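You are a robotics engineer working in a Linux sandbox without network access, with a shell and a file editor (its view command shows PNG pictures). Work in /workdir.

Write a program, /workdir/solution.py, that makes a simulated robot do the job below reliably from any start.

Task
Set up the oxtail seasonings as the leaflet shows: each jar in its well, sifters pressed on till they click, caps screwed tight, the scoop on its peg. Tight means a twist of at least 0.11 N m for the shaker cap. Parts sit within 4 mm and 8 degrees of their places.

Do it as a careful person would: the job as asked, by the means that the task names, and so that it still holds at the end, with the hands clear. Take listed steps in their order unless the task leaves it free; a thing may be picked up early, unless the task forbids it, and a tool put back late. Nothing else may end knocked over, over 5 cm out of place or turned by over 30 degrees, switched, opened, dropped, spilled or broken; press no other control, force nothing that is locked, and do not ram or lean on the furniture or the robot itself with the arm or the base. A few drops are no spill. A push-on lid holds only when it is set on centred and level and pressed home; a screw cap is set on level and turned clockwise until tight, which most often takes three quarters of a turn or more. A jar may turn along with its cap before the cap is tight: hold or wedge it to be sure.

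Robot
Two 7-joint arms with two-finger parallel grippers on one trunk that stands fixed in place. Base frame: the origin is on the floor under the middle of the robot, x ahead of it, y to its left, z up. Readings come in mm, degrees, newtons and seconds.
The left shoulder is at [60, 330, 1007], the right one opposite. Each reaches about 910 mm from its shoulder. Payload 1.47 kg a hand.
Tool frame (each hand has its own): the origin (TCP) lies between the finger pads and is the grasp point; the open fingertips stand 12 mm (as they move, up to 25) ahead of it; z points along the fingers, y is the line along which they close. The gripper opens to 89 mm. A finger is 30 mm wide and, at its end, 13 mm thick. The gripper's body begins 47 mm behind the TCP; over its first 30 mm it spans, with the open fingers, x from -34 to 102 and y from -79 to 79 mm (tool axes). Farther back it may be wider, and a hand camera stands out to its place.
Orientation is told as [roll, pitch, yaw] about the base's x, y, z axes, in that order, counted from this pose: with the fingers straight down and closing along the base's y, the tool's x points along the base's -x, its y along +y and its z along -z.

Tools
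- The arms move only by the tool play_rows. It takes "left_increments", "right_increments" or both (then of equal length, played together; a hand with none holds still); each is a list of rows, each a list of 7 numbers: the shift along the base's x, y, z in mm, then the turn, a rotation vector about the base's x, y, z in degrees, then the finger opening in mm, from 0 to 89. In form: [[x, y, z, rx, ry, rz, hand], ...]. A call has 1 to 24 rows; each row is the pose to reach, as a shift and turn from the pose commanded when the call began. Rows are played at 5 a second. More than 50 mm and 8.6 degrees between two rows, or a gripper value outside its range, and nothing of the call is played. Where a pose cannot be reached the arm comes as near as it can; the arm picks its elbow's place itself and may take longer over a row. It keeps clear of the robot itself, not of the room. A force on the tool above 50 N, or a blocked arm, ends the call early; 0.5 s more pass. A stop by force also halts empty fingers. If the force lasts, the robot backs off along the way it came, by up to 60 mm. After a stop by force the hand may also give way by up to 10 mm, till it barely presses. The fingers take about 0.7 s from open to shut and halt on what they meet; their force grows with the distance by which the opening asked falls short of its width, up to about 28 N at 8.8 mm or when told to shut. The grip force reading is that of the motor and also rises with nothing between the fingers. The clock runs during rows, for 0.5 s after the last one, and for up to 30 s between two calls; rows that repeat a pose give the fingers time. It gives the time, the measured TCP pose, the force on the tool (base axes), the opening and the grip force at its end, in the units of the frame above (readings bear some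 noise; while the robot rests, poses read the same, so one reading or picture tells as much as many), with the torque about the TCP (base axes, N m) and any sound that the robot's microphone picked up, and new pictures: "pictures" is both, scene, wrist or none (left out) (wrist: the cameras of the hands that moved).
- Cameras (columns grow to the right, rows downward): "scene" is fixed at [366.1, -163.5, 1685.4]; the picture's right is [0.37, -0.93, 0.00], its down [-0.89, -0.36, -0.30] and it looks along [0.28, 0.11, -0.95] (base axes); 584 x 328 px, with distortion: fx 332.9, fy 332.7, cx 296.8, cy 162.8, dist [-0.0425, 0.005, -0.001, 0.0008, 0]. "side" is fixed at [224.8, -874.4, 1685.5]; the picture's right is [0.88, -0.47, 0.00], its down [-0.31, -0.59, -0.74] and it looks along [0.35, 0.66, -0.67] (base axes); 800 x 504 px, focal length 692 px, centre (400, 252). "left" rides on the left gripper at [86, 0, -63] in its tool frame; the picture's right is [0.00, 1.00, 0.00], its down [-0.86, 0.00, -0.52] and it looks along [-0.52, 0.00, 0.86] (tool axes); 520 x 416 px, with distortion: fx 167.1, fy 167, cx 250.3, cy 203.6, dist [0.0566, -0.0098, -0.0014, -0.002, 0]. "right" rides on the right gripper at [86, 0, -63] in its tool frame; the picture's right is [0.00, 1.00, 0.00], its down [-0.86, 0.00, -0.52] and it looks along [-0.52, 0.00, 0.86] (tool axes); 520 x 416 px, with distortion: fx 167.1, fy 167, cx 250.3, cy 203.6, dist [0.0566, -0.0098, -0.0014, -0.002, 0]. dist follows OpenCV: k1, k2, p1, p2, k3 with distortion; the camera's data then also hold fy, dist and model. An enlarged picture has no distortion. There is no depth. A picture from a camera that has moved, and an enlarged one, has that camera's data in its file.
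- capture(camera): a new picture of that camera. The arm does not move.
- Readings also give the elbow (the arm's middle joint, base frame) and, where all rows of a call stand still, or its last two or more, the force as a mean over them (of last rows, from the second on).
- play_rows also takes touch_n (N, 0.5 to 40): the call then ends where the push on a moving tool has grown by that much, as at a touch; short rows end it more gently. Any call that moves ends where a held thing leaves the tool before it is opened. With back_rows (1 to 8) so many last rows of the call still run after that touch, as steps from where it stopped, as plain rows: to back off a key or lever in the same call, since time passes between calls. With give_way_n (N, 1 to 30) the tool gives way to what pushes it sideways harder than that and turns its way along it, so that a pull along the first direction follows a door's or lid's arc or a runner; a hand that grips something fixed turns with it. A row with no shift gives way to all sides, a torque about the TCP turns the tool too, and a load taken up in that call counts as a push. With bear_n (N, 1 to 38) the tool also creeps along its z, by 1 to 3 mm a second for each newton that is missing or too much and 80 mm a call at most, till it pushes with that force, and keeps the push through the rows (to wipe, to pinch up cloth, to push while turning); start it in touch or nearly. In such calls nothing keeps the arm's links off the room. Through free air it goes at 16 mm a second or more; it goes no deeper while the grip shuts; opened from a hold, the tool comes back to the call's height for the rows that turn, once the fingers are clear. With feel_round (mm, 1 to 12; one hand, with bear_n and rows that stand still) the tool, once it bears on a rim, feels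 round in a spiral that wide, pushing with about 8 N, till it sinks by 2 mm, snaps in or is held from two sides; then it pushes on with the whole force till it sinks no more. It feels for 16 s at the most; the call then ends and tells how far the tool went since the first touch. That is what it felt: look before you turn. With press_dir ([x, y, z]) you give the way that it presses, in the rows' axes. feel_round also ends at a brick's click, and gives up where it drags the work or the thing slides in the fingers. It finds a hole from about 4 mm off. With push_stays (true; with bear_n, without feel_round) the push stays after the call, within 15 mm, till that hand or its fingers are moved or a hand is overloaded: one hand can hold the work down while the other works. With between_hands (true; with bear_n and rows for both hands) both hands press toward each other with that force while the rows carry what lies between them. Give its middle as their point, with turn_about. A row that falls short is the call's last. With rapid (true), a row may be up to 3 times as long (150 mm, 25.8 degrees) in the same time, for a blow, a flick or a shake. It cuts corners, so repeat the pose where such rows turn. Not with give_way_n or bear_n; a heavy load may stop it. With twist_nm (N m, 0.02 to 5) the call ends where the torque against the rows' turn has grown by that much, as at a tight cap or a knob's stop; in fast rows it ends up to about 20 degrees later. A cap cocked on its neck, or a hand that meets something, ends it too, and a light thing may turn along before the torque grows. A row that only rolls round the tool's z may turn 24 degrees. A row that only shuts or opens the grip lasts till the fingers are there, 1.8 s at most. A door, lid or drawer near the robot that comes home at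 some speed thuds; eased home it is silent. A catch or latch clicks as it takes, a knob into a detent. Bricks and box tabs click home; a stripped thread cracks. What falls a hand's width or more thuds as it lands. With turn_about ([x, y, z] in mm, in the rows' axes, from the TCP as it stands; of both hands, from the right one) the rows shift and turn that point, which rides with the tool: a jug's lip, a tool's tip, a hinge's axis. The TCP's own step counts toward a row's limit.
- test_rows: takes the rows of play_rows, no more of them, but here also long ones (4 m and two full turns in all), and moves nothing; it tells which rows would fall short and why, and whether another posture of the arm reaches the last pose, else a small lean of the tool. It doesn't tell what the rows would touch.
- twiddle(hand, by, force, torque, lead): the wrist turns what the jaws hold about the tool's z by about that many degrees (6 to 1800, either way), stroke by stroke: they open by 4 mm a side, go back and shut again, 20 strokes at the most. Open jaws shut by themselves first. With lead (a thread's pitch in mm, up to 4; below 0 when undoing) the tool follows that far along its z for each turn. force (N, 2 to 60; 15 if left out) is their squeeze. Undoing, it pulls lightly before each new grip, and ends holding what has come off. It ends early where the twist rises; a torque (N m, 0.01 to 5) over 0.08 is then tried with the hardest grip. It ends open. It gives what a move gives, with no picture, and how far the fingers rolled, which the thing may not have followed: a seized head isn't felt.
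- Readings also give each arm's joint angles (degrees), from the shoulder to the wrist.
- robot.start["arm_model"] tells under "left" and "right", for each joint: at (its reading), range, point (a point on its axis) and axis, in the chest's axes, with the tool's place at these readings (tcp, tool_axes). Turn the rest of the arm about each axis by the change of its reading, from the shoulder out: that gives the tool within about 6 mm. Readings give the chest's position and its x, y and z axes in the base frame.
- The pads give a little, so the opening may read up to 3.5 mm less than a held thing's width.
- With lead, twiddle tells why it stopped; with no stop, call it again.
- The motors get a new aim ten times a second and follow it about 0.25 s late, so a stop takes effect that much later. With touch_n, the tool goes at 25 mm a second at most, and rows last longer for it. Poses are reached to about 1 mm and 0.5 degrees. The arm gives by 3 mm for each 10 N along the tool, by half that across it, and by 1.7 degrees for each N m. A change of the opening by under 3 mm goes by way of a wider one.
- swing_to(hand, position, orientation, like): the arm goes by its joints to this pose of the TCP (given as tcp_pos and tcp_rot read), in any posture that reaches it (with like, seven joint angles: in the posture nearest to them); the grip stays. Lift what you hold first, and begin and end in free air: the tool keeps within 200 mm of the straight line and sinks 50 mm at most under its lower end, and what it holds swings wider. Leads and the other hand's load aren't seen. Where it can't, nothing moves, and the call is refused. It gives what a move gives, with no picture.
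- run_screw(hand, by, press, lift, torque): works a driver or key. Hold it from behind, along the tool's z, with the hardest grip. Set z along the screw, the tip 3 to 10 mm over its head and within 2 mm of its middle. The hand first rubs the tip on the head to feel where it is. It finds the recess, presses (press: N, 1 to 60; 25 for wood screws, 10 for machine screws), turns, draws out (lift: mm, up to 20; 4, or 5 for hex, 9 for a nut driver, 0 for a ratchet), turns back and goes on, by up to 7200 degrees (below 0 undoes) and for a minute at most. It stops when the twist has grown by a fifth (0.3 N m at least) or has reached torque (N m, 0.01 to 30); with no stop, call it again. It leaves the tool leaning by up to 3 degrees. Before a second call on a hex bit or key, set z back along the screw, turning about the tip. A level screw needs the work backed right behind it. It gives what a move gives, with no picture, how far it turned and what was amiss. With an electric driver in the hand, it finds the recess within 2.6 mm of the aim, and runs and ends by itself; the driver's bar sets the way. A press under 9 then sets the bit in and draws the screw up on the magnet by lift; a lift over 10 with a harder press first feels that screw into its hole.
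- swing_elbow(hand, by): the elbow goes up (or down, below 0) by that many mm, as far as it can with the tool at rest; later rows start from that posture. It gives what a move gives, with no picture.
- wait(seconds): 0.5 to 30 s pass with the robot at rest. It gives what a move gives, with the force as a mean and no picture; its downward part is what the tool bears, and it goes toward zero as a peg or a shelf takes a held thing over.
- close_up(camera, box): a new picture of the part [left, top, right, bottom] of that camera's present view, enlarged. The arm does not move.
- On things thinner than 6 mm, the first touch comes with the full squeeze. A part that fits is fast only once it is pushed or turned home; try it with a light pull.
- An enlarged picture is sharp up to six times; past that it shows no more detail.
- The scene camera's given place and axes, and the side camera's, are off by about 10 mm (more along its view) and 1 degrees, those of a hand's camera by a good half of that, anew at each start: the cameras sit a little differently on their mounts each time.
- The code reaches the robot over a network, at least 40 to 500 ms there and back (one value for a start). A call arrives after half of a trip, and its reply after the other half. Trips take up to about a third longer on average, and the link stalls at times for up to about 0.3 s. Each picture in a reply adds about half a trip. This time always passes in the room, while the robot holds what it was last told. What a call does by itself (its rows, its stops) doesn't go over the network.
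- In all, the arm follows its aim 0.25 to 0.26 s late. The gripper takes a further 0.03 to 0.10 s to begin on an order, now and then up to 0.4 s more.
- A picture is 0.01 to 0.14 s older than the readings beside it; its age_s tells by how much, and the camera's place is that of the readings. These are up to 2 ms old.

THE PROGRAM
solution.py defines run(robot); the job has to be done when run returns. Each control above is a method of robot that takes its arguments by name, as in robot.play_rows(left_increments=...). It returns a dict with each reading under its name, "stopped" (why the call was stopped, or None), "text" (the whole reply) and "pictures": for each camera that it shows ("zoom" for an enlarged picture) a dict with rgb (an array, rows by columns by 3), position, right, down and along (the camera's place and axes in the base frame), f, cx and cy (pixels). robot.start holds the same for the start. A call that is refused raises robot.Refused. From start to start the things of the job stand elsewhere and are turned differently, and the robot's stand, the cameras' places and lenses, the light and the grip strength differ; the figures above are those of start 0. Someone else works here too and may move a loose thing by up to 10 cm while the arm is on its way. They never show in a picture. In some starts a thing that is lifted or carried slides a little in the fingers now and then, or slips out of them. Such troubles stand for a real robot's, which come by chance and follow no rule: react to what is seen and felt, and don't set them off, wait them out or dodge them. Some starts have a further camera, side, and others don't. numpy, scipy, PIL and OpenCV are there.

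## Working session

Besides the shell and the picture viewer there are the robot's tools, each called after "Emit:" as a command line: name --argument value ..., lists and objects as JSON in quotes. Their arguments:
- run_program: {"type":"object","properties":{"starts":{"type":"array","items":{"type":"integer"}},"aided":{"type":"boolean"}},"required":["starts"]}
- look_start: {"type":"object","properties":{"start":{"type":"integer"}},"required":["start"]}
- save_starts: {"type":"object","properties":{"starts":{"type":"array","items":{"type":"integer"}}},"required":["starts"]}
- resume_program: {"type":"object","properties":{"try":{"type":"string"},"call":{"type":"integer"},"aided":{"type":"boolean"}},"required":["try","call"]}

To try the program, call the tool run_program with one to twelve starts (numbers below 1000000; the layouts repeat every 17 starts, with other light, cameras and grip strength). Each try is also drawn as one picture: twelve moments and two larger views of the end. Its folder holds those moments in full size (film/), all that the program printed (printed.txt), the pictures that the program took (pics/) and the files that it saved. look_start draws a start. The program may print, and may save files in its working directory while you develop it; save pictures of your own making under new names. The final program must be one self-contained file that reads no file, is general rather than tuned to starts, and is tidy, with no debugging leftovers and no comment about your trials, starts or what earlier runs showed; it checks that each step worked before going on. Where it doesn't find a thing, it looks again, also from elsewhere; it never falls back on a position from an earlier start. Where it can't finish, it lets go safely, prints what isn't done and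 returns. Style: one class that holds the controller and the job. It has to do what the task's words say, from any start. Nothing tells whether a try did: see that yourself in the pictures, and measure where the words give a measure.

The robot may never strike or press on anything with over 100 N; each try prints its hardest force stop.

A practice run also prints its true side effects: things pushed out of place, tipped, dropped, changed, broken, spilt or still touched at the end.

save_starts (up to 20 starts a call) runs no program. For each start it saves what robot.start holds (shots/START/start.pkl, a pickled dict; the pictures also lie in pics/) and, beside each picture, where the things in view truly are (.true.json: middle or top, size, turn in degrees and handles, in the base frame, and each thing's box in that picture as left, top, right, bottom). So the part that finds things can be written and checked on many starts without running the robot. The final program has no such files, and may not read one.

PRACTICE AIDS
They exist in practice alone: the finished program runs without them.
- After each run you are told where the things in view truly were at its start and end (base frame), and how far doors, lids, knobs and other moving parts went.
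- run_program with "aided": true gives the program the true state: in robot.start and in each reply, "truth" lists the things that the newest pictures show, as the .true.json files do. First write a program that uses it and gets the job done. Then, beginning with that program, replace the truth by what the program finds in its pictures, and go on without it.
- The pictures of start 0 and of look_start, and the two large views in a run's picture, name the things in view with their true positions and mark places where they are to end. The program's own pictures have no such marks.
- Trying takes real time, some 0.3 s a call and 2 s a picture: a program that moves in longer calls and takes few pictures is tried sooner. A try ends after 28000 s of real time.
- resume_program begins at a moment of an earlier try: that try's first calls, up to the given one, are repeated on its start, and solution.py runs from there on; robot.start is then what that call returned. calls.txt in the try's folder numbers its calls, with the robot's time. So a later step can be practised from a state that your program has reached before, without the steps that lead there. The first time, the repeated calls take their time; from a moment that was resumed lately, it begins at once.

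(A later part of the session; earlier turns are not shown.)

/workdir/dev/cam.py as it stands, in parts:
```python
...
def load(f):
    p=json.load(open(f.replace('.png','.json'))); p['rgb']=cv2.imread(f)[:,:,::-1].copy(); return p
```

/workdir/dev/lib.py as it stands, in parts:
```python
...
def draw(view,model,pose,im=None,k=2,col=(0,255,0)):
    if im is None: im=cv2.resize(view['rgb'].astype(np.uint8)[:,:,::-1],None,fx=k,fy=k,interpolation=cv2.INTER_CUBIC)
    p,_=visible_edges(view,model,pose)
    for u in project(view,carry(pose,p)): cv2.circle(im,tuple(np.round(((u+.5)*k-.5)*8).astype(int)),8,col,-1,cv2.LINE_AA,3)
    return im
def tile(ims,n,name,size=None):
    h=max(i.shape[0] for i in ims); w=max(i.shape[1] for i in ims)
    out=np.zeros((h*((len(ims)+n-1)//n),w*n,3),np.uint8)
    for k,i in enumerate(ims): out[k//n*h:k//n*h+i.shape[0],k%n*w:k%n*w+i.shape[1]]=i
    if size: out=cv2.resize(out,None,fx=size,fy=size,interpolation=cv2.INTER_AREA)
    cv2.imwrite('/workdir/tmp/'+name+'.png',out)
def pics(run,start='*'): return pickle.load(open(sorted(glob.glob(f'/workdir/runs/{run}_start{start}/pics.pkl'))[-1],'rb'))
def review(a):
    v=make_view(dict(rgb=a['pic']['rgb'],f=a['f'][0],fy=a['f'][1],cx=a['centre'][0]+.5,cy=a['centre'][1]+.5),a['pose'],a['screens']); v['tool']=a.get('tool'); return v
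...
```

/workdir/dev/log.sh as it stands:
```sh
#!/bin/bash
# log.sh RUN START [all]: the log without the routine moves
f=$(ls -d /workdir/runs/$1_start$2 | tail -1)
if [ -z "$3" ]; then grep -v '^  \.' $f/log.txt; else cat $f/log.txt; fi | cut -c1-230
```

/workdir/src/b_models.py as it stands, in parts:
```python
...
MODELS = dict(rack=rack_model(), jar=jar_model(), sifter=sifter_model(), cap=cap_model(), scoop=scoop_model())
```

```bash
cd /workdir; dev/log.sh 018 1 | grep -v "examine scene"; echo; dev/log.sh 018 4 | sed -n '/>put red/,$p'; dev/log.sh 018 1 all | sed -n '/>put red/,$p'
```

```text
calibrated left True [-0.3,-3.1,1.0] [0.4,0.57,0.34] [([695.6,59.9,739.4],-0.27)]
calibrated right True [-2.6,5.3,-0.6] [0.15,-0.25,-0.54] [([694.6,60.3,739.5],0.09)]
>survey @28
>put_aside scoop @36
<put_aside False
>put curry @36
>take curry left [79.0,-5.0,0.0] [0.0,0.0,68.0] @36
  p20 examine left curry 0.86 moved [1.4,-0.8,0.0] off[2.1,-0.1,-0.2] yaw-0 tilt0/0 
>lower left [722,104,747] 28.5 6 @44
  p21 held True 0.59 [0.9,0.0,0.4] free 0.58 [0.2,-0.5,2.0] 1 prior off[1.5,-0.6,-0.7] yaw0 tilt0/0 now off[0.7,-0.7,-0.4] yaw-0 tilt0/0
  ! 146s #50 l n12 {'touch_n': 6} at[722.9,103.8,841.5] a[-179,-5,0] e[-0.2,-0.3,33.7,0.3] F[-1.3,-0.3,-0.1] T[0.03,0.01,-0.02] w46.0 the force on the tool changed by as much
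>feel_in left 8 @50
  ! 151s #51 l n3 {'bear_n': 8,'feel_round': 6,'press_dir': [0,0,-1]} at[721.6,103.7,815.5] a[-180,-5,0] e[-1.3,-0.1,-26.0,0.6] F[-1.9,0.5,1.9] T[-0.01,-0.03,-0.01] w46.0 it sank and bears again,or is held from  first touch=[-1.4,
>confirm left curry [722,104,747] @53
  p22 examine left curry 0.79 moved [0.2,-0.1,0.0] off[0.5,0.0,-0.5] yaw-0 tilt0/0 
>put allspice @54
>take allspice left [135.0,-15.0,0.0] [0.0,0.0,68.0] @54
  p23 examine left allspice 0.76 moved [0.4,-0.6,0.0] off[2.0,0.5,-0.2] yaw-1 tilt0/0 
>lower left [722,16,747] 28.5 6 @62
  p24 held True 0.51 [1.0,-0.6,0.4] free 0.60 [-1.9,-1.7,2.1] 3 prior off[2.8,-1.0,-1.4] yaw-0 tilt0/0 now off[2.3,-0.4,-1.0] yaw1 tilt0/0
  ! 184s #68 l n12 {'touch_n': 6} at[721.9,15.8,839.0] a[179,-16,0] e[-0.4,0.2,31.7,0.1] F[-2.7,-0.1,-1.0] T[0.01,0.15,0.03] w46.1 the force on the tool changed by as much
>feel_in left 8 @68
  ! 188s #69 l n3 {'bear_n': 8,'feel_round': 6,'press_dir': [0,0,-1]} at[720.9,15.6,815.5] a[180,-17,0] e[-1.0,-0.2,-23.5,1.5] F[-1.3,0.2,1.4] T[-0.01,0.01,-0.02] w46.1 it sank and bears again,or is held from  first touch=[-1.5,0.
>confirm left allspice [722,16,747] @71
  p25 examine left allspice 0.86 moved [0.6,-0.1,0.0] off[0.7,-0.1,-0.5] yaw-0 tilt0/0 
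>put first sifter curry @72
>take first sifter left [45.0,-5.0,0.0] [2.1,0.0,26.6] @72
  p26 examine left first sifter 0.99 moved [1.9,0.2,0.0] off[1.9,-1.0,-0.1] yaw-0 tilt0/0 
>lower left [722,104,842] 6.5 3 @81
  p27 held True 0.97 [0.8,-1.3,0.6] free 0.97 [0.5,-1.3,1.0] 0 prior off[1.3,-0.8,-0.7] yaw0 tilt0/0 now off[0.5,0.6,0.0] yaw0 tilt0/0
  ! 227s #88 l n7 {'touch_n': 3} at[720.6,103.6,874.7] a[179,-5,0] e[0.3,1.0,13.4,0.3] F[-1.4,0.2,0.3] T[0.02,0.03,0.0] w37.7 the force on the tool changed by as much
>feel_in left 20 @88
  ! 230s #89 l n3 {'bear_n': 20,'feel_round': 6,'press_dir': [0,0,-1]} at[721.0,103.8,868.5] a[179,-6,0] e[0.4,0.2,-6.2,0.9] F[-2.0,1.0,7.9] T[0.01,0.06,-0.05] w37.7 it sank and bears again,or is held from  first touch=[0.1,0.2,-4
>confirm left first sifter [722,104,842] @91
  p28 examine left first sifter 0.99 moved [-0.4,-0.3,0.0] off[1.1,-0.3,-0.6] yaw-0 tilt0/0 
>put second sifter allspice @92
>take second sifter left [60.0,-15.0,0.0] [-0.8,0.0,28.4] @92
  p29 examine left second sifter 1.00 moved [1.1,-1.2,0.0] off[1.9,-0.9,-0.1] yaw-0 tilt0/0 
>lower left [723,16,842] 6.5 3 @101
  p30 held True 0.99 [0.6,-1.3,0.4] free 0.99 [0.3,-1.3,0.8] 1 prior off[0.9,-1.5,-0.2] yaw0 tilt0/0 now off[0.3,-0.1,0.2] yaw-0 tilt1/0
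  ! 270s #108 l n7 {'touch_n': 3} at[724.2,14.6,876.7] a[180,-14,0] e[0.1,0.1,13.3,0.2] F[-0.2,-0.6,0.5] T[0.02,-0.02,-0.02] w37.2 the force on the tool changed by as much
>feel_in left 20 @108
  ! 274s #109 l n3 {'bear_n': 20,'feel_round': 6,'press_dir': [0,0,-1]} at[723.4,15.2,869.0] a[179,-15,0] e[-0.8,0.6,-7.7,0.5] F[-1.4,1.0,9.2] T[-0.01,-0.08,0.03] w37.0 it sank and bears again,or is held from  first touch=[-1.2,0.
>confirm left second sifter [723,16,842] @111
  p31 examine left second sifter 0.99 moved [-0.4,-0.3,0.0] off[1.4,-0.3,-0.6] yaw-0 tilt0/0 
>put red curry @112
>take red left [45.0,-5.0,0.0] [2.0,0.0,28.4] @112
  p32 examine left red 0.81 moved [1.3,-0.2,0.0] off[1.5,-0.2,-0.1] yaw-0 tilt0/0 
>lower left [722,104,835] 16.5 3 @121
  p33 held True 0.90 [0.5,-1.3,0.7] free 0.91 [0.4,-1.3,0.7] 0 prior off[0.8,-0.8,-1.1] yaw-0 tilt0/0 now off[0.3,0.5,-0.4] yaw-0 tilt0/0
  ! 313s #128 l n9 {'touch_n': 3} at[720.8,102.8,879.3] a[180,-4,0] e[-0.3,0.2,23.3,0.2] F[-0.5,0.9,0.1] T[0.01,0.02,0.0] w45.8 the force on the tool changed by as much
>feel_in left 5 @128
  ! 331s #129 l n3 {'bear_n': 5,'feel_round': 6,'press_dir': [0,0,-1]} at[721.2,97.5,879.4] a[-180,-5,0] e[0.4,-5.3,0.1,0.7] F[-0.9,-0.3,4.9] T[0.1,-0.07,0.06] w45.8   first touch=[0.9,-5.6,0.2]
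>confirm left red [722,104,835] @132
  p34 examine left red 0.41 moved [2.3,-5.4,0.0] off[-1.3,6.5,-6.7] yaw-0 tilt0/46 REJECTED
<confirm False
>survey @133
  p43 examine left red 0.37 moved [-4.0,-0.4,0.0] off[44.0,0.6,-102.1] yaw-0 tilt0/46 REJECTED
  p44 examine left red 0.07 moved [2.1,-1.8,0.0] off[-231.9,-432.8,-102.1] yaw0 tilt0/46 REJECTED
  p45 examine left red 0.13 moved [-5.7,-11.8,0.0] off[-197.7,-85.8,-0.1] yaw0 tilt0/0 REJECTED
  p46 examine left red 0.40 moved [-11.3,-10.5,0.0] off[21.7,-42.5,-102.1] yaw0 tilt0/46 REJECTED
  p48 examine left red 0.59 moved [-15.6,2.6,0.0] off[47.4,-98.4,-102.1] yaw0 tilt0/46 
>put_aside red @152
<put_aside False
<put False

>put red curry @124
>take red left [165.0,-30.0,-0.0] [7.3,0.0,31.6] @124
  p38 examine left red 0.94 moved [-0.5,1.2,0.0] off[-0.1,1.1,0.0] yaw0 tilt0/0 
>lower left [722,155,835] 16.5 3 @135
  p39 held True 0.87 [-0.5,1.5,0.9] free 0.72 [5.5,1.3,4.5] 25 prior off[1.3,2.2,-1.0] yaw0 tilt0/1 now off[-0.2,1.8,-0.2] yaw0 tilt1/1
  ! 338s #141 l n9 {'touch_n': 3} at[723.6,163.0,883.3] a[90,-30,0] e[0.3,0.2,23.6,0.1] F[-0.7,0.3,0.0] T[0.0,0.03,-0.02] w45.9 the force on the tool changed by as much
>feel_in left 5 @141
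  ! 356s #142 l n3 {'bear_n': 5,'feel_round': 6,'press_dir': [0,0,-1]} at[724.6,161.9,884.6] a[91,-30,1] e[1.0,-1.1,1.3,0.9] F[-0.3,0.0,5.0] T[-0.19,0.08,0.03] w45.9   first touch=[0.8,-0.8,1.3]
>confirm left red [722,155,835] @145
  p40 examine left red 0.48 moved [0.7,0.9,0.0] off[-1.7,-0.7,-8.6] yaw-0 tilt0/22 REJECTED
<confirm False
>survey @146
  p42 examine scene red 0.52 moved [-6.5,-4.0,0.0] off[43.5,7.0,-104.0] yaw0 tilt0/22 
  p43 examine scene green 0.90 moved [2.3,-1.2,0.0] off[0.3,-0.2,0.0] yaw0 tilt0/0 
  p44 examine scene scoop 0.92 moved [2.5,2.1,0.0] off[0.5,2.1,-0.4] yaw-0 tilt0/0 
>put_aside red @151
<put_aside False
<put False
>put red curry @112
>take red left [45.0,-5.0,0.0] [2.0,0.0,28.4] @112
  . 284s #113 l n20  at[628.0,-63.4,926.0] a[62,-6,0] e[-0.4,-0.4,-0.9,0.2] F[0.0,1.4,-0.3] T[-0.03,0.02,0.03] w62.0 
  . 286s #114 l n7  at[616.8,-74.9,880.3] a[45,-5,0] e[0.4,0.0,-2.4,0.4] F[0.3,0.1,-0.3] T[0.0,0.0,-0.02] w62.0 
  p32 examine left red 0.81 moved [1.3,-0.2,0.0] off[1.5,-0.2,-0.1] yaw-0 tilt0/0 
  . 289s #116 l n7  at[617.2,-75.4,817.0] a[45,-5,0] e[-0.7,-0.5,1.3,0.2] F[-0.1,0.2,0.4] T[-0.03,-0.03,0.03] w62.0 
  . 292s #117 l n4 {'touch_n': 4} at[617.1,-76.1,788.2] a[45,-5,0] e[0.9,0.5,0.4,0.2] F[0.3,-0.2,0.1] T[0.0,-0.01,0.02] w62.0 
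  . 293s #118 l n4 {'touch_n': 4} at[614.6,-78.4,771.9] a[45,-5,0] e[-0.4,-0.6,0.0,0.2] F[0.3,-0.3,-0.3] T[0.01,0.03,-0.02] w62.0 
  . 295s #119 l n3 {'touch_n': 4} at[614.5,-77.5,768.2] a[45,-5,0] e[-0.5,0.3,0.3,0.2] F[0.2,-0.3,-0.1] T[0.0,0.0,-0.01] w62.0 
  . 297s #120 l n3  at[614.5,-77.5,768.3] a[45,-5,0] e[-0.3,0.2,0.3,0.1] F[-0.1,0.0,0.0] T[-0.01,0.03,0.0] w45.8 
  . 298s #121 l n5  at[614.9,-77.2,793.1] a[45,-5,0] e[0.1,0.5,0.1,0.1] F[-0.1,0.1,-0.1] T[-0.03,0.0,0.01] w45.8 
>lower left [722,104,835] 16.5 3 @121
  . 304s #122 l n20  at[689.2,48.4,908.7] a[139,-5,0] e[0.8,-0.4,0.5,0.4] F[0.4,-0.4,0.6] T[0.04,0.01,0.01] w45.8 
  . 306s #123 l n9  at[720.2,103.0,909.0] a[179,-5,0] e[-0.3,-1.0,0.8,0.3] F[0.4,0.1,-0.2] T[-0.02,0.0,-0.02] w45.8 
  . 308s #124 l n3  at[721.1,104.4,898.6] a[180,-5,0] e[0.6,0.4,0.4,0.4] F[-0.1,0.1,-0.7] T[-0.01,-0.02,0.02] w45.8 
  p33 held True 0.90 [0.5,-1.3,0.7] free 0.91 [0.4,-1.3,0.7] 0 prior off[0.8,-0.8,-1.1] yaw-0 tilt0/0 now off[0.3,0.5,-0.4] yaw-0 tilt0/0
  . 310s #126 l n3  at[721.2,101.9,889.7] a[180,-4,0] e[0.1,-0.7,-0.8,0.2] F[-0.2,0.0,0.1] T[-0.02,0.01,-0.02] w45.8 
  . 312s #127 l n3  at[721.0,102.8,883.8] a[180,-4,0] e[-0.1,0.2,0.3,0.2] F[0.5,0.2,-0.7] T[0.0,-0.01,-0.02] w45.8 
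  ! 313s #128 l n9 {'touch_n': 3} at[720.8,102.8,879.3] a[180,-4,0] e[-0.3,0.2,23.3,0.2] F[-0.5,0.9,0.1] T[0.01,0.02,0.0] w45.8 the force on the tool changed by as much
>feel_in left 5 @128
  ! 331s #129 l n3 {'bear_n': 5,'feel_round': 6,'press_dir': [0,0,-1]} at[721.2,97.5,879.4] a[-180,-5,0] e[0.4,-5.3,0.1,0.7] F[-0.9,-0.3,4.9] T[0.1,-0.07,0.06] w45.8   first touch=[0.9,-5.6,0.2]
  . 332s #130 l n3  at[720.4,97.2,879.8] a[-180,-5,0] e[-0.8,-0.3,-2.4,0.1] F[1.0,0.7,1.1] T[0.09,-0.04,0.0] w45.8 
  . 334s #131 l n3  at[720.4,96.7,879.4] a[180,-5,0] e[0.0,-0.5,-0.4,0.2] F[-0.2,0.1,0.1] T[0.0,-0.01,0.02] w58.2 
  . 336s #132 l n6  at[716.4,96.9,938.8] a[180,-5,0] e[1.1,0.0,-0.8,0.2] F[-0.1,0.1,0.2] T[0.01,-0.02,0.03] w58.2 
>confirm left red [722,104,835] @132
  p34 examine left red 0.41 moved [2.3,-5.4,0.0] off[-1.3,6.5,-6.7] yaw-0 tilt0/46 REJECTED
<confirm False
>survey @133
  . 342s #134 l n20  at[415.0,402.3,1059.7] a[89,-1,0] e[0.6,-1.7,-0.3,0.3] F[0.5,0.1,-0.1] T[0.05,-0.02,0.03] w58.2 
  . 344s #135 l n7  at[318.6,498.9,1059.5] a[60,0,0] e[-1.4,-1.1,-0.5,0.2] F[-0.5,0.1,0.0] T[0.01,0.01,-0.02] w58.2 
  p36 examine scene red 0.43 moved [-12.2,-5.0,0.0] off[35.8,11.0,-102.1] yaw0 tilt0/46 REJECTED
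  p37 examine scene red 0.21 moved [-5.5,13.6,0.0] off[-248.5,-567.4,-102.1] yaw-0 tilt0/46 REJECTED
  p38 examine scene red 0.23 moved [-8.6,9.0,0.0] off[-245.6,-608.0,-102.1] yaw-0 tilt0/46 REJECTED
  p39 examine scene red 0.40 moved [-0.3,5.2,0.0] off[-159.3,-491.8,-102.1] yaw-0 tilt0/46 REJECTED
  p40 examine scene green 0.91 moved [1.3,2.0,0.0] off[1.3,0.0,-0.1] yaw-0 tilt0/0 
  p41 examine scene scoop 0.92 moved [2.0,1.5,0.0] off[1.0,-0.5,-0.5] yaw-0 tilt0/0 
  . 356s #143 l n18  at[620.2,133.5,977.4] a[137,-22,0] e[3.1,0.6,0.6,0.3] F[0.7,-0.6,-0.4] T[-0.02,-0.03,-0.02] w58.2 
  p43 examine left red 0.37 moved [-4.0,-0.4,0.0] off[44.0,0.6,-102.1] yaw-0 tilt0/46 REJECTED
  p44 examine left red 0.07 moved [2.1,-1.8,0.0] off[-231.9,-432.8,-102.1] yaw0 tilt0/46 REJECTED
  p45 examine left red 0.13 moved [-5.7,-11.8,0.0] off[-197.7,-85.8,-0.1] yaw0 tilt0/0 REJECTED
  p46 examine left red 0.40 moved [-11.3,-10.5,0.0] off[21.7,-42.5,-102.1] yaw0 tilt0/46 REJECTED
  . 363s #149 l n9  at[596.0,326.1,976.5] a[155,-22,0] e[-2.4,1.8,-0.3,0.1] F[0.2,0.1,-0.1] T[-0.01,-0.01,0.01] w58.2 
  p48 examine left red 0.59 moved [-15.6,2.6,0.0] off[47.4,-98.4,-102.1] yaw0 tilt0/46 
  . 370s #152 l n21  at[319.8,498.7,1060.8] a[60,0,0] e[-0.2,-1.3,0.8,0.4] F[-0.1,0.5,0.2] T[0.01,0.0,0.01] w58.2 
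>put_aside red @152
<put_aside False
<put False
```

```bash
cd /workdir; dev/log.sh 018 2 | sed -n '1,/>put red/p' | grep -v "examine scene"| cut -c1-170; dev/log.sh 018 2 | sed -n '/>put red/,$p' | head -40; cat dev/show.py
```

```text
calibrated left True [1.8,9.4,-10.5] [0.3,-0.11,0.89] [([694.1,61.3,739.5],-0.12)]
calibrated right True [-0.1,5.2,5.4] [0.32,-0.19,0.25] [([694.9,60.0,740.0],-0.08)]
>survey @32
>put curry @40
>take curry left [149.0,-5.0,-0.0] [0.0,0.0,68.0] @40
  p20 examine left curry 0.85 moved [-0.7,-0.1,0.0] off[-0.5,1.0,0.0] yaw-1 tilt0/0 
>lower left [722,105,747] 28.5 6 @48
  p21 held True 0.84 [-1.2,0.6,0.1] free 0.84 [-1.2,0.6,0.1] 0 prior off[-2.2,1.3,-0.1] yaw-0 tilt0/0 now off[-1.4,0.8,0.0] yaw-0 tilt0/0
  ! 140s #54 l n12 {'touch_n': 6} at[721.0,105.1,816.8] a[180,-5,0] e[0.0,0.1,7.6,0.1] F[0.0,-1.3,-1.0] T[-0.07,0.0,0.03] w46.2 the force on the tool changed by as much
>confirm left curry [722,105,747] @56
  p22 examine left curry 0.85 moved [-1.1,2.0,0.0] off[-1.4,1.6,-0.3] yaw-0 tilt0/0 
>put allspice @57
>take allspice left [77.0,-10.0,0.0] [0.0,0.0,68.0] @57
  p23 examine left allspice 0.79 moved [-0.8,-0.1,0.0] off[0.4,1.0,0.0] yaw-0 tilt0/0 
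>lower left [722,17,747] 28.5 6 @65
  p24 held True 0.49 [-0.1,0.3,0.8] free 0.87 [-2.7,0.5,-6.4] 2 prior off[-2.1,2.0,6.1] yaw0 tilt0/1 now off[-1.1,1.6,-0.3] yaw-0 tilt2/1
  ! 173s #72 l n12 {'touch_n': 6} at[721.5,16.5,844.4] a[-180,-8,0] e[-0.4,-0.5,30.0,0.1] F[0.2,-0.1,-1.5] T[-0.02,-0.01,-0.03] w46.1 the force on the tool changed by as 
>feel_in left 8 @72
  ! 192s #73 l n3 {'bear_n': 8,'feel_round': 6,'press_dir': [0,0,-1]} at[719.8,16.8,821.6] a[-179,-9,0] e[-1.7,0.3,-22.8,1.6] F[0.1,-0.2,5.3] T[-0.04,0.06,0.05] w46.1   f
  ! 193s #74 l n3  at[719.6,17.3,821.7] a[-179,-9,0] e[-0.2,0.5,-3.6,0.2] F[2.8,-4.2,1.7] T[-0.19,-0.07,-0.08] w46.1 
>confirm left allspice [722,17,747] @76
  p25 examine left allspice 0.79 moved [-2.2,1.8,0.0] off[-0.6,1.4,-0.3] yaw-1 tilt0/0 
>put second sifter curry @77
>take second sifter right [90.0,-25.0,-0.0] [0.9,0.0,29.5] @77
  p26 examine right second sifter 1.00 moved [1.1,1.1,0.0] off[0.6,0.0,0.1] yaw-0 tilt0/0 
<take False
>survey @90
>take second sifter left [105.0,-10.0,0.0] [0.8,0.0,27.6] @99
  p33 examine left second sifter 1.00 moved [1.0,2.0,0.0] off[0.0,1.4,0.1] yaw-0 tilt0/0 
>lower left [721,107,842] 6.5 3 @108
  p34 held True 0.99 [-0.6,0.5,0.3] free 0.99 [-0.8,0.5,0.6] 1 prior off[-1.3,1.6,-0.7] yaw0 tilt0/0 now off[-0.7,1.1,-0.3] yaw0 tilt0/0
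  ! 277s #114 l n7 {'touch_n': 3} at[719.0,106.8,876.4] a[180,-10,0] e[0.3,-0.3,13.5,0.3] F[-0.5,-0.9,0.5] T[0.0,-0.03,0.0] w37.5 the force on the tool changed by as much
>feel_in left 20 @114
  ! 280s #115 l n3 {'bear_n': 20,'feel_round': 6,'press_dir': [0,0,-1]} at[719.6,105.3,864.8] a[-179,-10,0] e[0.6,-1.5,-11.6,1.1] F[-1.2,-0.7,10.8] T[0.0,-0.01,0.0] w37.5
>confirm left second sifter [721,107,842] @117
  p35 examine left second sifter 0.99 moved [0.0,0.0,0.0] off[-0.4,1.5,-0.4] yaw-0 tilt0/0 
>put first sifter allspice @118
>take first sifter right [-180.0,-35.0,0.0] [4.4,0.0,29.6] @118
  p36 examine right first sifter 1.00 moved [-0.6,1.1,0.0] off[-0.2,-0.4,0.1] yaw0 tilt0/0 
>lower right [719,18,842] 6.5 3 @129
  p37 held True 0.85 [1.2,0.2,0.5] free 0.94 [1.3,0.2,0.7] 2 prior off[1.2,-0.6,-0.7] yaw-0 tilt0/0 now off[0.0,-0.8,-0.2] yaw-0 tilt0/0
  ! 319s #135 r n7 {'touch_n': 3} at[717.0,18.1,877.6] a[-180,-35,0] e[0.6,-0.5,13.0,0.1] F[-0.2,-0.9,0.7] T[-0.03,0.03,0.02] w38.1 the force on the tool changed by as mu
>feel_in right 20 @135
  ! 322s #136 r n3 {'bear_n': 20,'feel_round': 6,'press_dir': [0,0,-1]} at[716.2,17.3,869.5] a[-179,-36,0] e[-0.8,-0.8,-8.1,0.9] F[-1.6,-2.1,9.2] T[0.01,0.02,0.0] w38.1 i
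>confirm right first sifter [719,18,842] @138
  p38 examine right first sifter 1.00 moved [1.1,-1.6,0.0] off[0.5,-0.2,-0.4] yaw0 tilt0/0 
>put red curry @139
>put red curry @139
>take red right [90.0,-25.0,0.0] [6.9,0.0,31.4] @139
  p39 examine right red 0.81 moved [0.7,1.6,0.0] off[0.2,0.0,0.1] yaw-0 tilt0/0 
>lower right [721,107,835] 16.5 3 @147
  ! 348s #149 r n6  at[713.0,52.7,911.2] a[-165,-25,0] e[-1.7,-50.5,0.1,14.2] F[-0.4,-0.2,0.9] T[0.0,-0.01,-0.04] w45.9   the arm can=row 2 (row 2: joint 1 at its end (1 is at the shoulder); short by 9.0 mm and 2.0 degrees)
  ! 349s #150 r n6  at[713.0,54.5,910.2] a[-164,-25,0] e[-1.7,-48.7,9.1,13.7] F[-0.5,-1.2,-0.5] T[0.0,-0.03,0.0] w45.9   the arm can=row 1 (row 1: joint 1 at its end (1 is at the shoulder); short by 12.0 mm and 3.0 degrees)
  p40 held True 0.55 [1.2,0.3,0.2] free 0.96 [1.4,0.3,1.2] 4 prior off[0.4,-0.3,-1.1] yaw-0 tilt0/4 now off[-0.1,-0.7,0.1] yaw0 tilt4/4
  ! 351s #152 r n5  at[714.4,64.7,904.8] a[-161,-26,-1] e[0.6,-38.3,12.4,10.6] F[0.1,0.2,1.0] T[-0.01,0.02,-0.01] w45.9   the arm can=row 2 (row 2: joint 1 at its end (1 is at the shoulder); short by 16.0 mm and 4.0 degrees)
  ! 351s #153 r n5  at[714.2,67.4,903.7] a[-160,-27,0] e[0.4,-35.6,18.3,9.5] F[0.0,-0.5,0.4] T[-0.01,-0.01,0.02] w45.9   the arm can=row 1 (row 1: joint 1 at its end (1 is at the shoulder); short by 8.0 mm and 2.0 degrees)
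  ! 353s #154 r n15 {'touch_n': 3} at[715.1,69.8,897.2] a[-159,-27,-1] e[1.3,-33.2,39.3,9.0] F[-0.4,-0.4,-0.9] T[0.05,0.02,-0.04] w45.9   the arm can=row 3 (row 3: joint 1 at its end (1 is at the shoulder); short by 5.0 mm and 1.0
>feel_in right 5 @154
  ! 371s #155 r n3 {'bear_n': 5,'feel_round': 6,'press_dir': [0,0,-1]} at[711.0,73.7,883.2] a[-160,-28,-1] e[-3.8,-2.7,-6.1,2.4] F[0.0,-0.2,4.8] T[0.02,-0.14,-0.08] w45.9   the arm can=row 3 (row 3: joint 1 at its end (1 is at the
>confirm right red [721,107,835] @158
  p41 examine right red 0.67 moved [3.7,-6.2,0.0] off[153.3,215.3,95.5] yaw-0 tilt0/0 REJECTED
<confirm False
>survey @159
  ! 378s #160 r n20  at[684.4,66.3,1026.6] a[-160,-27,-1] e[310.0,481.3,-33.4,87.3] F[-0.3,-0.7,-0.3] T[-0.02,-0.01,0.02] w57.9   the arm can=row 3 (row 3: joint 1 at its end (1 is at the shoulder); short by 34.0 mm and 0.0 degree
  ! 379s #161 r n5  at[630.0,-19.1,1026.4] a[-143,-27,4] e[310.0,480.9,-33.6,87.2] F[-0.6,-0.4,0.1] T[0.03,-0.01,0.02] w57.9 
  p43 examine scene red 0.34 moved [3.7,3.1,0.0] off[-3.3,211.1,0.1] yaw0 tilt0/0 REJECTED
  p44 examine scene red 0.16 moved [10.5,0.7,0.0] off[-68.5,97.7,0.1] yaw-0 tilt0/0 REJECTED
  p45 examine scene red 0.23 moved [-8.6,-7.9,0.0] off[-87.6,32.1,0.1] yaw0 tilt0/0 REJECTED
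  p46 examine scene red 0.27 moved [-5.8,2.4,0.0] off[-12.8,153.4,0.1] yaw0 tilt0/0 REJECTED
  p47 examine scene scoop 0.94 moved [2.5,1.4,0.0] off[-0.5,1.4,-0.3] yaw0 tilt0/0 
  p49 examine left red 0.47 moved [-12.4,-3.7,0.0] off[-7.4,-33.7,0.1] yaw0 tilt0/180 REJECTED
  p50 examine left red 0.09 moved [-3.6,-4.9,0.0] off[-76.6,293.1,0.1] yaw0 tilt0/0 REJECTED
  p51 examine left red 0.34 moved [-10.2,11.7,0.0] off[-8.2,213.7,0.1] yaw-0 tilt0/0 REJECTED
  p52 examine left red 0.10 moved [3.8,-6.4,0.0] off[-39.2,705.6,0.1] yaw0 tilt0/0 REJECTED
  p53 examine left green 0.93 moved [-0.2,-3.1,0.0] off[-1.2,0.9,0.1] yaw-0 tilt0/0 
  p55 examine left red 0.16 moved [-4.9,-2.9,0.0] off[-77.9,436.1,0.1] yaw-0 tilt0/0 REJECTED
  p56 examine left red 0.14 moved [-6.5,-4.0,0.0] off[-85.5,-42.0,0.1] yaw0 tilt0/0 REJECTED
  p57 examine left red 0.27 moved [-8.7,-13.0,0.0] off[-78.7,243.0,0.1] yaw0 tilt0/0 REJECTED
  p58 examine left red 0.02 moved [10.2,8.7,0.0] off[6.2,519.7,0.1] yaw-0 tilt0/0 REJECTED
  p60 examine right red 0.10 moved [-5.6,13.4,0.0] off[-75.6,50.4,0.1] yaw-0 tilt0/0 REJECTED
  p61 examine right red 0.09 moved [-10.9,3.4,0.0] off[39.1,19.4,0.1] yaw-0 tilt0/0 REJECTED
  p62 examine right red 0.11 moved [-9.9,6.7,0.0] off[-82.9,-14.3,0.1] yaw-0 tilt0/180 REJECTED
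  p63 examine right red 0.11 moved [12.5,-8.8,0.0] off[-57.5,-92.8,0.1] yaw-0 tilt0/180 REJECTED
  p65 examine right red 0.70 moved [3.6,0.5,0.0] off[2.6,6.5,0.1] yaw0 tilt0/180 
>take red right [90.0,-25.0,-0.0] [6.9,0.0,31.4] @191
  p66 examine right red 0.60 moved [-2.9,-7.8,0.0] off[-0.3,-1.3,0.1] yaw0 tilt0/180 
>lower right [721,107,835] 16.5 3 @201
exec(open('/workdir/dev/lib.py').read())
A=pickle.load(open(glob.glob(f'runs/{sys.argv[1]}_*/')[0]+'pics.pkl','rb'))
ims=[A[int(i)]['pic']['rgb'][:,:,::-1].copy() for i in sys.argv[2].split(',')]
tile(ims,min(3,len(ims)),'a',float(sys.argv[3]) if len(sys.argv)>3 else 0.8)
```

```bash
cd /workdir; dev/log.sh 018 2 all | sed -n '/>take second sifter right/,/>survey/p' | head -20; ls runs/018_start2; sed -n 145,152p runs/018_start2/calls.txt | cut -c1-300; python3 -c "
import pickle,numpy as np
s=pickle.load(open('shots/2/start.pkl','rb'))
for h in ('left','right'):
  for k,v in s['arm_model'][h].items(): print(h,k,np.round(np.array(v),2).tolist() if not isinstance(v,str) else v)
"; dev/log.sh 018 3 | grep -v "examine\|^>con\|^>low\|^>put"| cut -c1-200 | head -50
```

```text
>take second sifter right [90.0,-25.0,-0.0] [0.9,0.0,29.5] @77
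  . 206s #78 l n20  at[431.9,363.5,1058.8] a[95,-2,0] e[0.9,0.5,-1.2,0.2] F[0.3,0.1,-0.5] T[0.02,-0.03,-0.03] w58.4 
  . 208s #79 l n8  at[320.4,501.3,1060.0] a[60,0,0] e[0.4,1.3,0.0,0.4] F[-0.3,0.2,-0.2] T[-0.02,0.0,0.01] w58.4 
  . 213s #80 r n20  at[478.3,-353.2,1059.7] a[-176,-14,0] e[0.1,-0.2,-0.5,0.2] F[-0.4,0.8,-0.7] T[0.04,0.01,0.01] w54.1 
  . 218s #81 r n20  at[604.6,-235.6,916.8] a[90,-25,0] e[0.2,0.7,0.8,0.2] F[0.6,0.4,0.3] T[0.01,-0.01,-0.03] w54.1 
  . 219s #82 r n3  at[604.1,-236.2,879.5] a[90,-25,0] e[-0.3,0.1,-0.5,0.1] F[0.3,0.1,-0.5] T[0.03,0.01,0.0] w54.1 
  p26 examine right second sifter 1.00 moved [1.1,1.1,0.0] off[0.6,0.0,0.1] yaw-0 tilt0/0 
  . 221s #84 r n7  at[606.4,-233.3,813.2] a[90,-25,0] e[0.8,0.6,0.5,0.1] F[0.1,0.1,-0.2] T[0.02,-0.02,-0.01] w54.1 
  . 223s #85 r n4 {'touch_n': 4} at[605.6,-246.8,787.1] a[90,-25,0] e[0.0,-1.1,-0.2,0.4] F[0.4,-0.2,-0.2] T[-0.02,0.02,0.02] w54.1 
  . 225s #86 r n4 {'touch_n': 4} at[605.9,-254.0,773.6] a[90,-25,0] e[0.3,0.1,0.4,0.2] F[-0.4,-0.2,-0.1] T[0.0,-0.03,-0.04] w54.1 
  . 226s #87 r n3 {'touch_n': 4} at[605.6,-253.9,769.2] a[90,-25,0] e[0.0,0.2,0.0,0.2] F[0.1,0.1,0.2] T[0.01,0.03,-0.03] w54.1 
  . 228s #88 r n3  at[605.6,-253.9,769.3] a[90,-25,0] e[0.0,0.1,0.1,0.1] F[0.0,0.2,-0.1] T[0.01,0.03,0.02] w0.0 
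  . 229s #89 r n3  at[605.6,-254.0,769.3] a[90,-25,0] e[0.0,0.0,0.1,0.1] F[0.1,0.2,0.0] T[0.02,0.01,-0.01] w54.4 
  . 231s #90 r n6  at[606.1,-227.8,822.9] a[90,-25,0] e[0.4,0.9,-0.7,0.1] F[-0.3,0.0,0.1] T[-0.02,0.01,-0.01] w54.4 
<take False
>survey @90
calls.txt
film
film.png
log.txt
pics
pics.pkl
printed.txt
solution.py
145 339.0 s play_rows
146 340.4 s play_rows
147 342.0 s play_rows
148 346.8 s play_rows
149 348.0 s play_rows
150 348.8 s play_rows
151 348.9 s close_up
152 350.6 s play_rows
left at [-27.57, 7.5, -15.18, 96.5, 2.01, 76.26, 136.9]
left range [[-175.0, 175.0], [-116.0, 118.0], [-175.0, 175.0], [-3.0, 181.0], [-175.0, 175.0], [-95.0, 178.0], [-175.0, 175.0]]
left point [[60.0, 330.0, 0.0], [60.0, 330.0, 0.0], [93.9, 347.7, 290.5], [132.0, 383.1, 283.9], [390.2, 621.1, 277.8], [390.2, 621.1, 277.8], [445.7, 673.0, 180.8]]
left axis [[0.0, 0.0, -1.0], [-0.46, 0.89, 0.0], [-0.12, -0.06, -0.99], [-0.68, 0.74, 0.03], [-0.71, -0.66, 0.24], [-0.68, 0.73, 0.0], [0.0, -0.0, 1.0]]
calibrated left True [3.3,1.4,-12.7] [0.42,0.19,0.27] [([694.9,160.7,739.4],-0.49)]
calibrated right True [2.8,2.4,-10.7] [0.22,-0.93,0.16] [([694.5,160.1,739.0],-0.2)]
>survey @29
>take curry left [134.0,0.0,0.0] [0.0,0.0,68.0] @37
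  p21 held True 0.83 [-0.1,0.0,0.8] free 0.84 [-0.2,-0.2,0.8] 0 prior off[1.0,-0.3,-0.6] yaw-0 tilt0/0 now off[1.1,-0.2,0.1] yaw-1 tilt0/0
  ! 132s #51 l n12 {'touch_n': 6} at[721.7,205.5,815.2] a[90,0,0] e[-0.2,1.0,8.2,0.2] F[-0.1,0.3,-0.7] T[-0.04,0.07,0.02] w46.4 the force on the tool changed by as much
>take allspice left [152.0,-5.0,0.0] [0.0,0.0,68.0] @54
  p24 held True 0.87 [0.8,-0.2,0.6] free 0.87 [0.8,-0.3,0.6] 0 prior off[0.9,-0.6,-0.8] yaw-0 tilt0/0 now off[1.2,0.0,-0.2] yaw-1 tilt0/0
  ! 162s #68 l n12 {'touch_n': 6} at[721.8,114.7,838.8] a[90,-5,0] e[0.5,0.0,31.4,0.3] F[0.5,-1.1,-1.8] T[-0.03,0.0,0.0] w46.0 the force on the tool changed by as much
>feel_in left 8 @68
  ! 181s #69 l n3 {'bear_n': 8,'feel_round': 6,'press_dir': [0,0,-1]} at[720.5,115.3,815.5] a[91,-5,0] e[-1.3,0.6,-23.3,0.5] F[0.4,-0.6,5.3] T[0.16,0.12,0.01] w46.0   first touch=[-1.2,0.8,0.1]
>take second sifter left [135.0,-20.0,0.0] [-0.4,0.0,29.1] @73
  p27 held True 0.97 [0.7,-0.3,0.6] free 0.96 [0.7,-0.3,0.8] 0 prior off[0.9,-0.6,0.0] yaw-0 tilt0/0 now off[1.2,0.1,0.7] yaw0 tilt1/0
  ! 216s #88 l n7 {'touch_n': 3} at[721.9,203.9,870.8] a[90,-20,0] e[-0.4,-0.2,7.4,0.2] F[-0.3,0.4,0.3] T[0.02,0.02,0.01] w37.4 the force on the tool changed by as much heard=snap
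>take first sifter right [120.0,-30.0,0.0] [2.5,0.0,29.7] @91
  p30 held True 0.93 [-0.1,0.0,0.4] free 0.93 [-0.2,0.0,0.7] 0 prior off[-0.3,-0.9,-1.1] yaw0 tilt0/0 now off[-0.3,-0.9,-0.7] yaw0 tilt0/0
  ! 256s #107 r n7 {'touch_n': 3} at[719.3,115.6,876.6] a[-165,-30,0] e[0.0,-0.3,12.7,0.2] F[0.5,-0.7,-0.4] T[0.0,0.03,-0.01] w37.4 the force on the tool changed by as much
>feel_in right 20 @107
  ! 259s #108 r n3 {'bear_n': 20,'feel_round': 6,'press_dir': [0,0,-1]} at[718.5,116.1,869.0] a[-164,-30,0] e[-0.8,0.5,-7.6,0.8] F[-1.8,-1.5,9.3] T[0.0,-0.05,-0.01] w37.0 it sank and bears again,or is
>take red left [45.0,0.0,0.0] [0.0,0.0,27.2] @111
  p33 held True 0.82 [-0.5,-0.3,1.0] free 0.45 [-3.0,-0.2,4.0] 26 prior off[1.1,0.0,-1.0] yaw-0 tilt0/0 now off[1.4,-0.4,0.0] yaw0 tilt0/0
  ! 297s #128 l n9 {'touch_n': 3} at[723.0,204.9,862.3] a[90,0,1] e[0.6,-0.2,8.3,0.7] F[-3.9,-0.5,2.5] T[0.0,0.18,0.0] w45.5 the force on the tool changed by as much
>screw_tight red @131
  ! 318s #137 l n22 {'twist_nm': 0.25} at[722.3,204.5,860.8] a[109,0,0] e[0.1,-0.9,1.5,0.3] F[-2.8,-1.6,2.2] T[-0.1,0.09,0.02] w46.4 
  ! 332s #142 l n22 {'twist_nm': 0.25} at[721.8,203.6,861.7] a[109,0,0] e[-0.4,-1.8,2.4,0.2] F[-0.6,-1.3,3.5] T[-0.08,0.17,0.02] w46.5 
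  ! 346s #147 l n22 {'twist_nm': 0.25} at[721.2,204.0,860.9] a[109,0,0] e[-1.0,-1.4,1.6,0.4] F[-0.3,-1.6,3.4] T[-0.03,0.01,0.03] w46.4 
  ! 360s #152 l n22 {'twist_nm': 0.25} at[721.5,203.0,861.1] a[109,0,0] e[-0.7,-2.4,1.8,0.3] F[0.0,-0.9,3.8] T[0.02,0.05,0.01] w46.4 
  ! 372s #157 l n22 {'twist_nm': 0.25} at[722.5,204.6,861.2] a[167,0,0] e[0.3,-0.8,1.9,57.2] F[-0.2,-1.4,0.4] T[-0.02,-0.02,-0.02] w46.5 the torque grew by the amount asked; the
  ! 379s #161 l n22 {'twist_nm': 0.25} at[721.8,204.7,862.3] a[-132,0,0] e[-0.4,-0.7,2.3,38.2] F[-0.3,0.2,-0.2] T[-0.03,-0.04,-0.01] w46.2 the torque grew by the amount asked; the
<screw_tight True
>take green right [-165.0,-25.0,-0.0] [6.9,0.0,31.4] @165
  p37 held True 0.82 [-0.9,0.1,0.8] free 0.87 [-1.0,0.1,0.9] 1 prior off[-0.4,-1.3,-0.5] yaw-0 tilt0/0 now off[0.3,-1.0,0.2] yaw-0 tilt1/0
  ! 419s #182 r n9 {'touch_n': 3} at[715.0,113.7,866.0] a[-150,-25,0] e[-0.2,0.7,7.9,0.3] F[-0.8,-0.4,-0.8] T[0.04,-0.02,0.0] w45.8 the force on the tool changed by as much
>screw_tight green @185
  ! 448s #193 l n22 {'twist_nm': 0.25} at[721.0,117.8,860.5] a[103,0,0] e[0.1,0.9,1.2,0.4] F[-0.1,-1.1,2.7] T[-0.04,0.08,0.02] w46.3 
  ! 462s #197 l n22 {'twist_nm': 0.25} at[720.7,116.8,861.5] a[102,0,0] e[-0.2,-0.1,2.2,0.2] F[0.2,-0.2,3.7] T[0.03,0.08,0.04] w46.0 
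  ! 475s #201 l n22 {'twist_nm': 0.25} at[721.0,116.3,861.2] a[102,0,0] e[0.1,-0.6,1.9,0.3] F[0.1,-1.9,3.1] T[-0.11,0.02,0.01] w45.4 
  ! 488s #206 l n22 {'twist_nm': 0.25} at[720.7,116.7,860.5] a[102,0,0] e[-0.2,-0.2,1.2,0.2] F[-0.1,-1.4,1.7] T[-0.07,0.04,0.01] w46.1 
  ! 500s #210 l n22 {'twist_nm': 0.25} at[721.2,116.1,862.1] a[159,0,0] e[0.3,-0.8,2.8,57.2] F[-1.3,0.5,0.6] T[-0.01,0.01,-0.02] w45.3 the torque grew by the amount asked; the
  ! 507s #214 l n22 {'twist_nm': 0.25} at[721.2,116.8,862.1] a[-139,0,0] e[0.3,-0.1,2.1,38.7] F[0.5,-0.4,0.9] T[-0.02,0.03,0.01] w45.9 the torque grew by the amount asked; the
<screw_tight True
>take scoop left [128.0,-5.0,0.0] [-10.3,0.0,29.2] @218
  p41 held True 0.73 [1.2,-0.4,0.1] free 0.75 [1.6,-0.4,-0.3] 0 prior off[1.4,2.6,-0.4] yaw-0 tilt6/6 now off[1.0,1.4,-0.4] yaw-1 tilt6/6
  ! 543s #233 l n9 {'touch_n': 3} at[651.8,170.8,777.2] a[-89,-5,6] e[0.0,-0.7,8.3,0.3] F[-1.1,0.5,0.4] T[0.01,0.02,-0.04] w15.9 the force on the tool changed by as muchTraceback (most recent call last):
    return bound(*args, **kwds)
numpy._core._exceptions._UFuncOutputCastingError: Cannot cast ufunc 'multiply' output from dtype('float64') to dtype('bool') with casting rule 'same_kind'

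During handling of the above exception, another exception occurred:

Traceback (most recent call last):
  File "<string>", line 5, in <module>
    for k,v in s['arm_model'][h].items(): print(h,k,np.round(np.array(v),2).tolist() if not isinstance(v,str) else v)
                                                    ~~~~~~~~^^^^^^^^^^^^^^^
numpy._core._exceptions._UFuncOutputCastingError: Cannot cast ufunc 'multiply' output from dtype('float64') to dtype('bool') with casting rule 'same_kind'
```

```bash
cd /workdir; cat > dev/show.py <<'E'
exec(open('/workdir/dev/lib.py').read())
A=pics(sys.argv[1],sys.argv[2]); ims=[]
for i in sys.argv[3].split(','):
    a=A[int(i)]; im=a['pic']['rgb'][:,:,::-1].copy()
    if 'fit' in a and len(sys.argv)<6:
        K={'curry':'jar','allspice':'jar','red':'cap','green':'cap','scoop':'scoop'}.get(a['name'],'sifter')
        im=draw(review(a),MODELS[K],a['fit'],k=1)
    ims.append(im)
tile(ims,min(3,len(ims)),'a',float(sys.argv[4]) if len(sys.argv)>4 else 0.8)
E
python3 dev/show.py 018 2 40,66,24 0.9 raw
```

```text
(no output)
```

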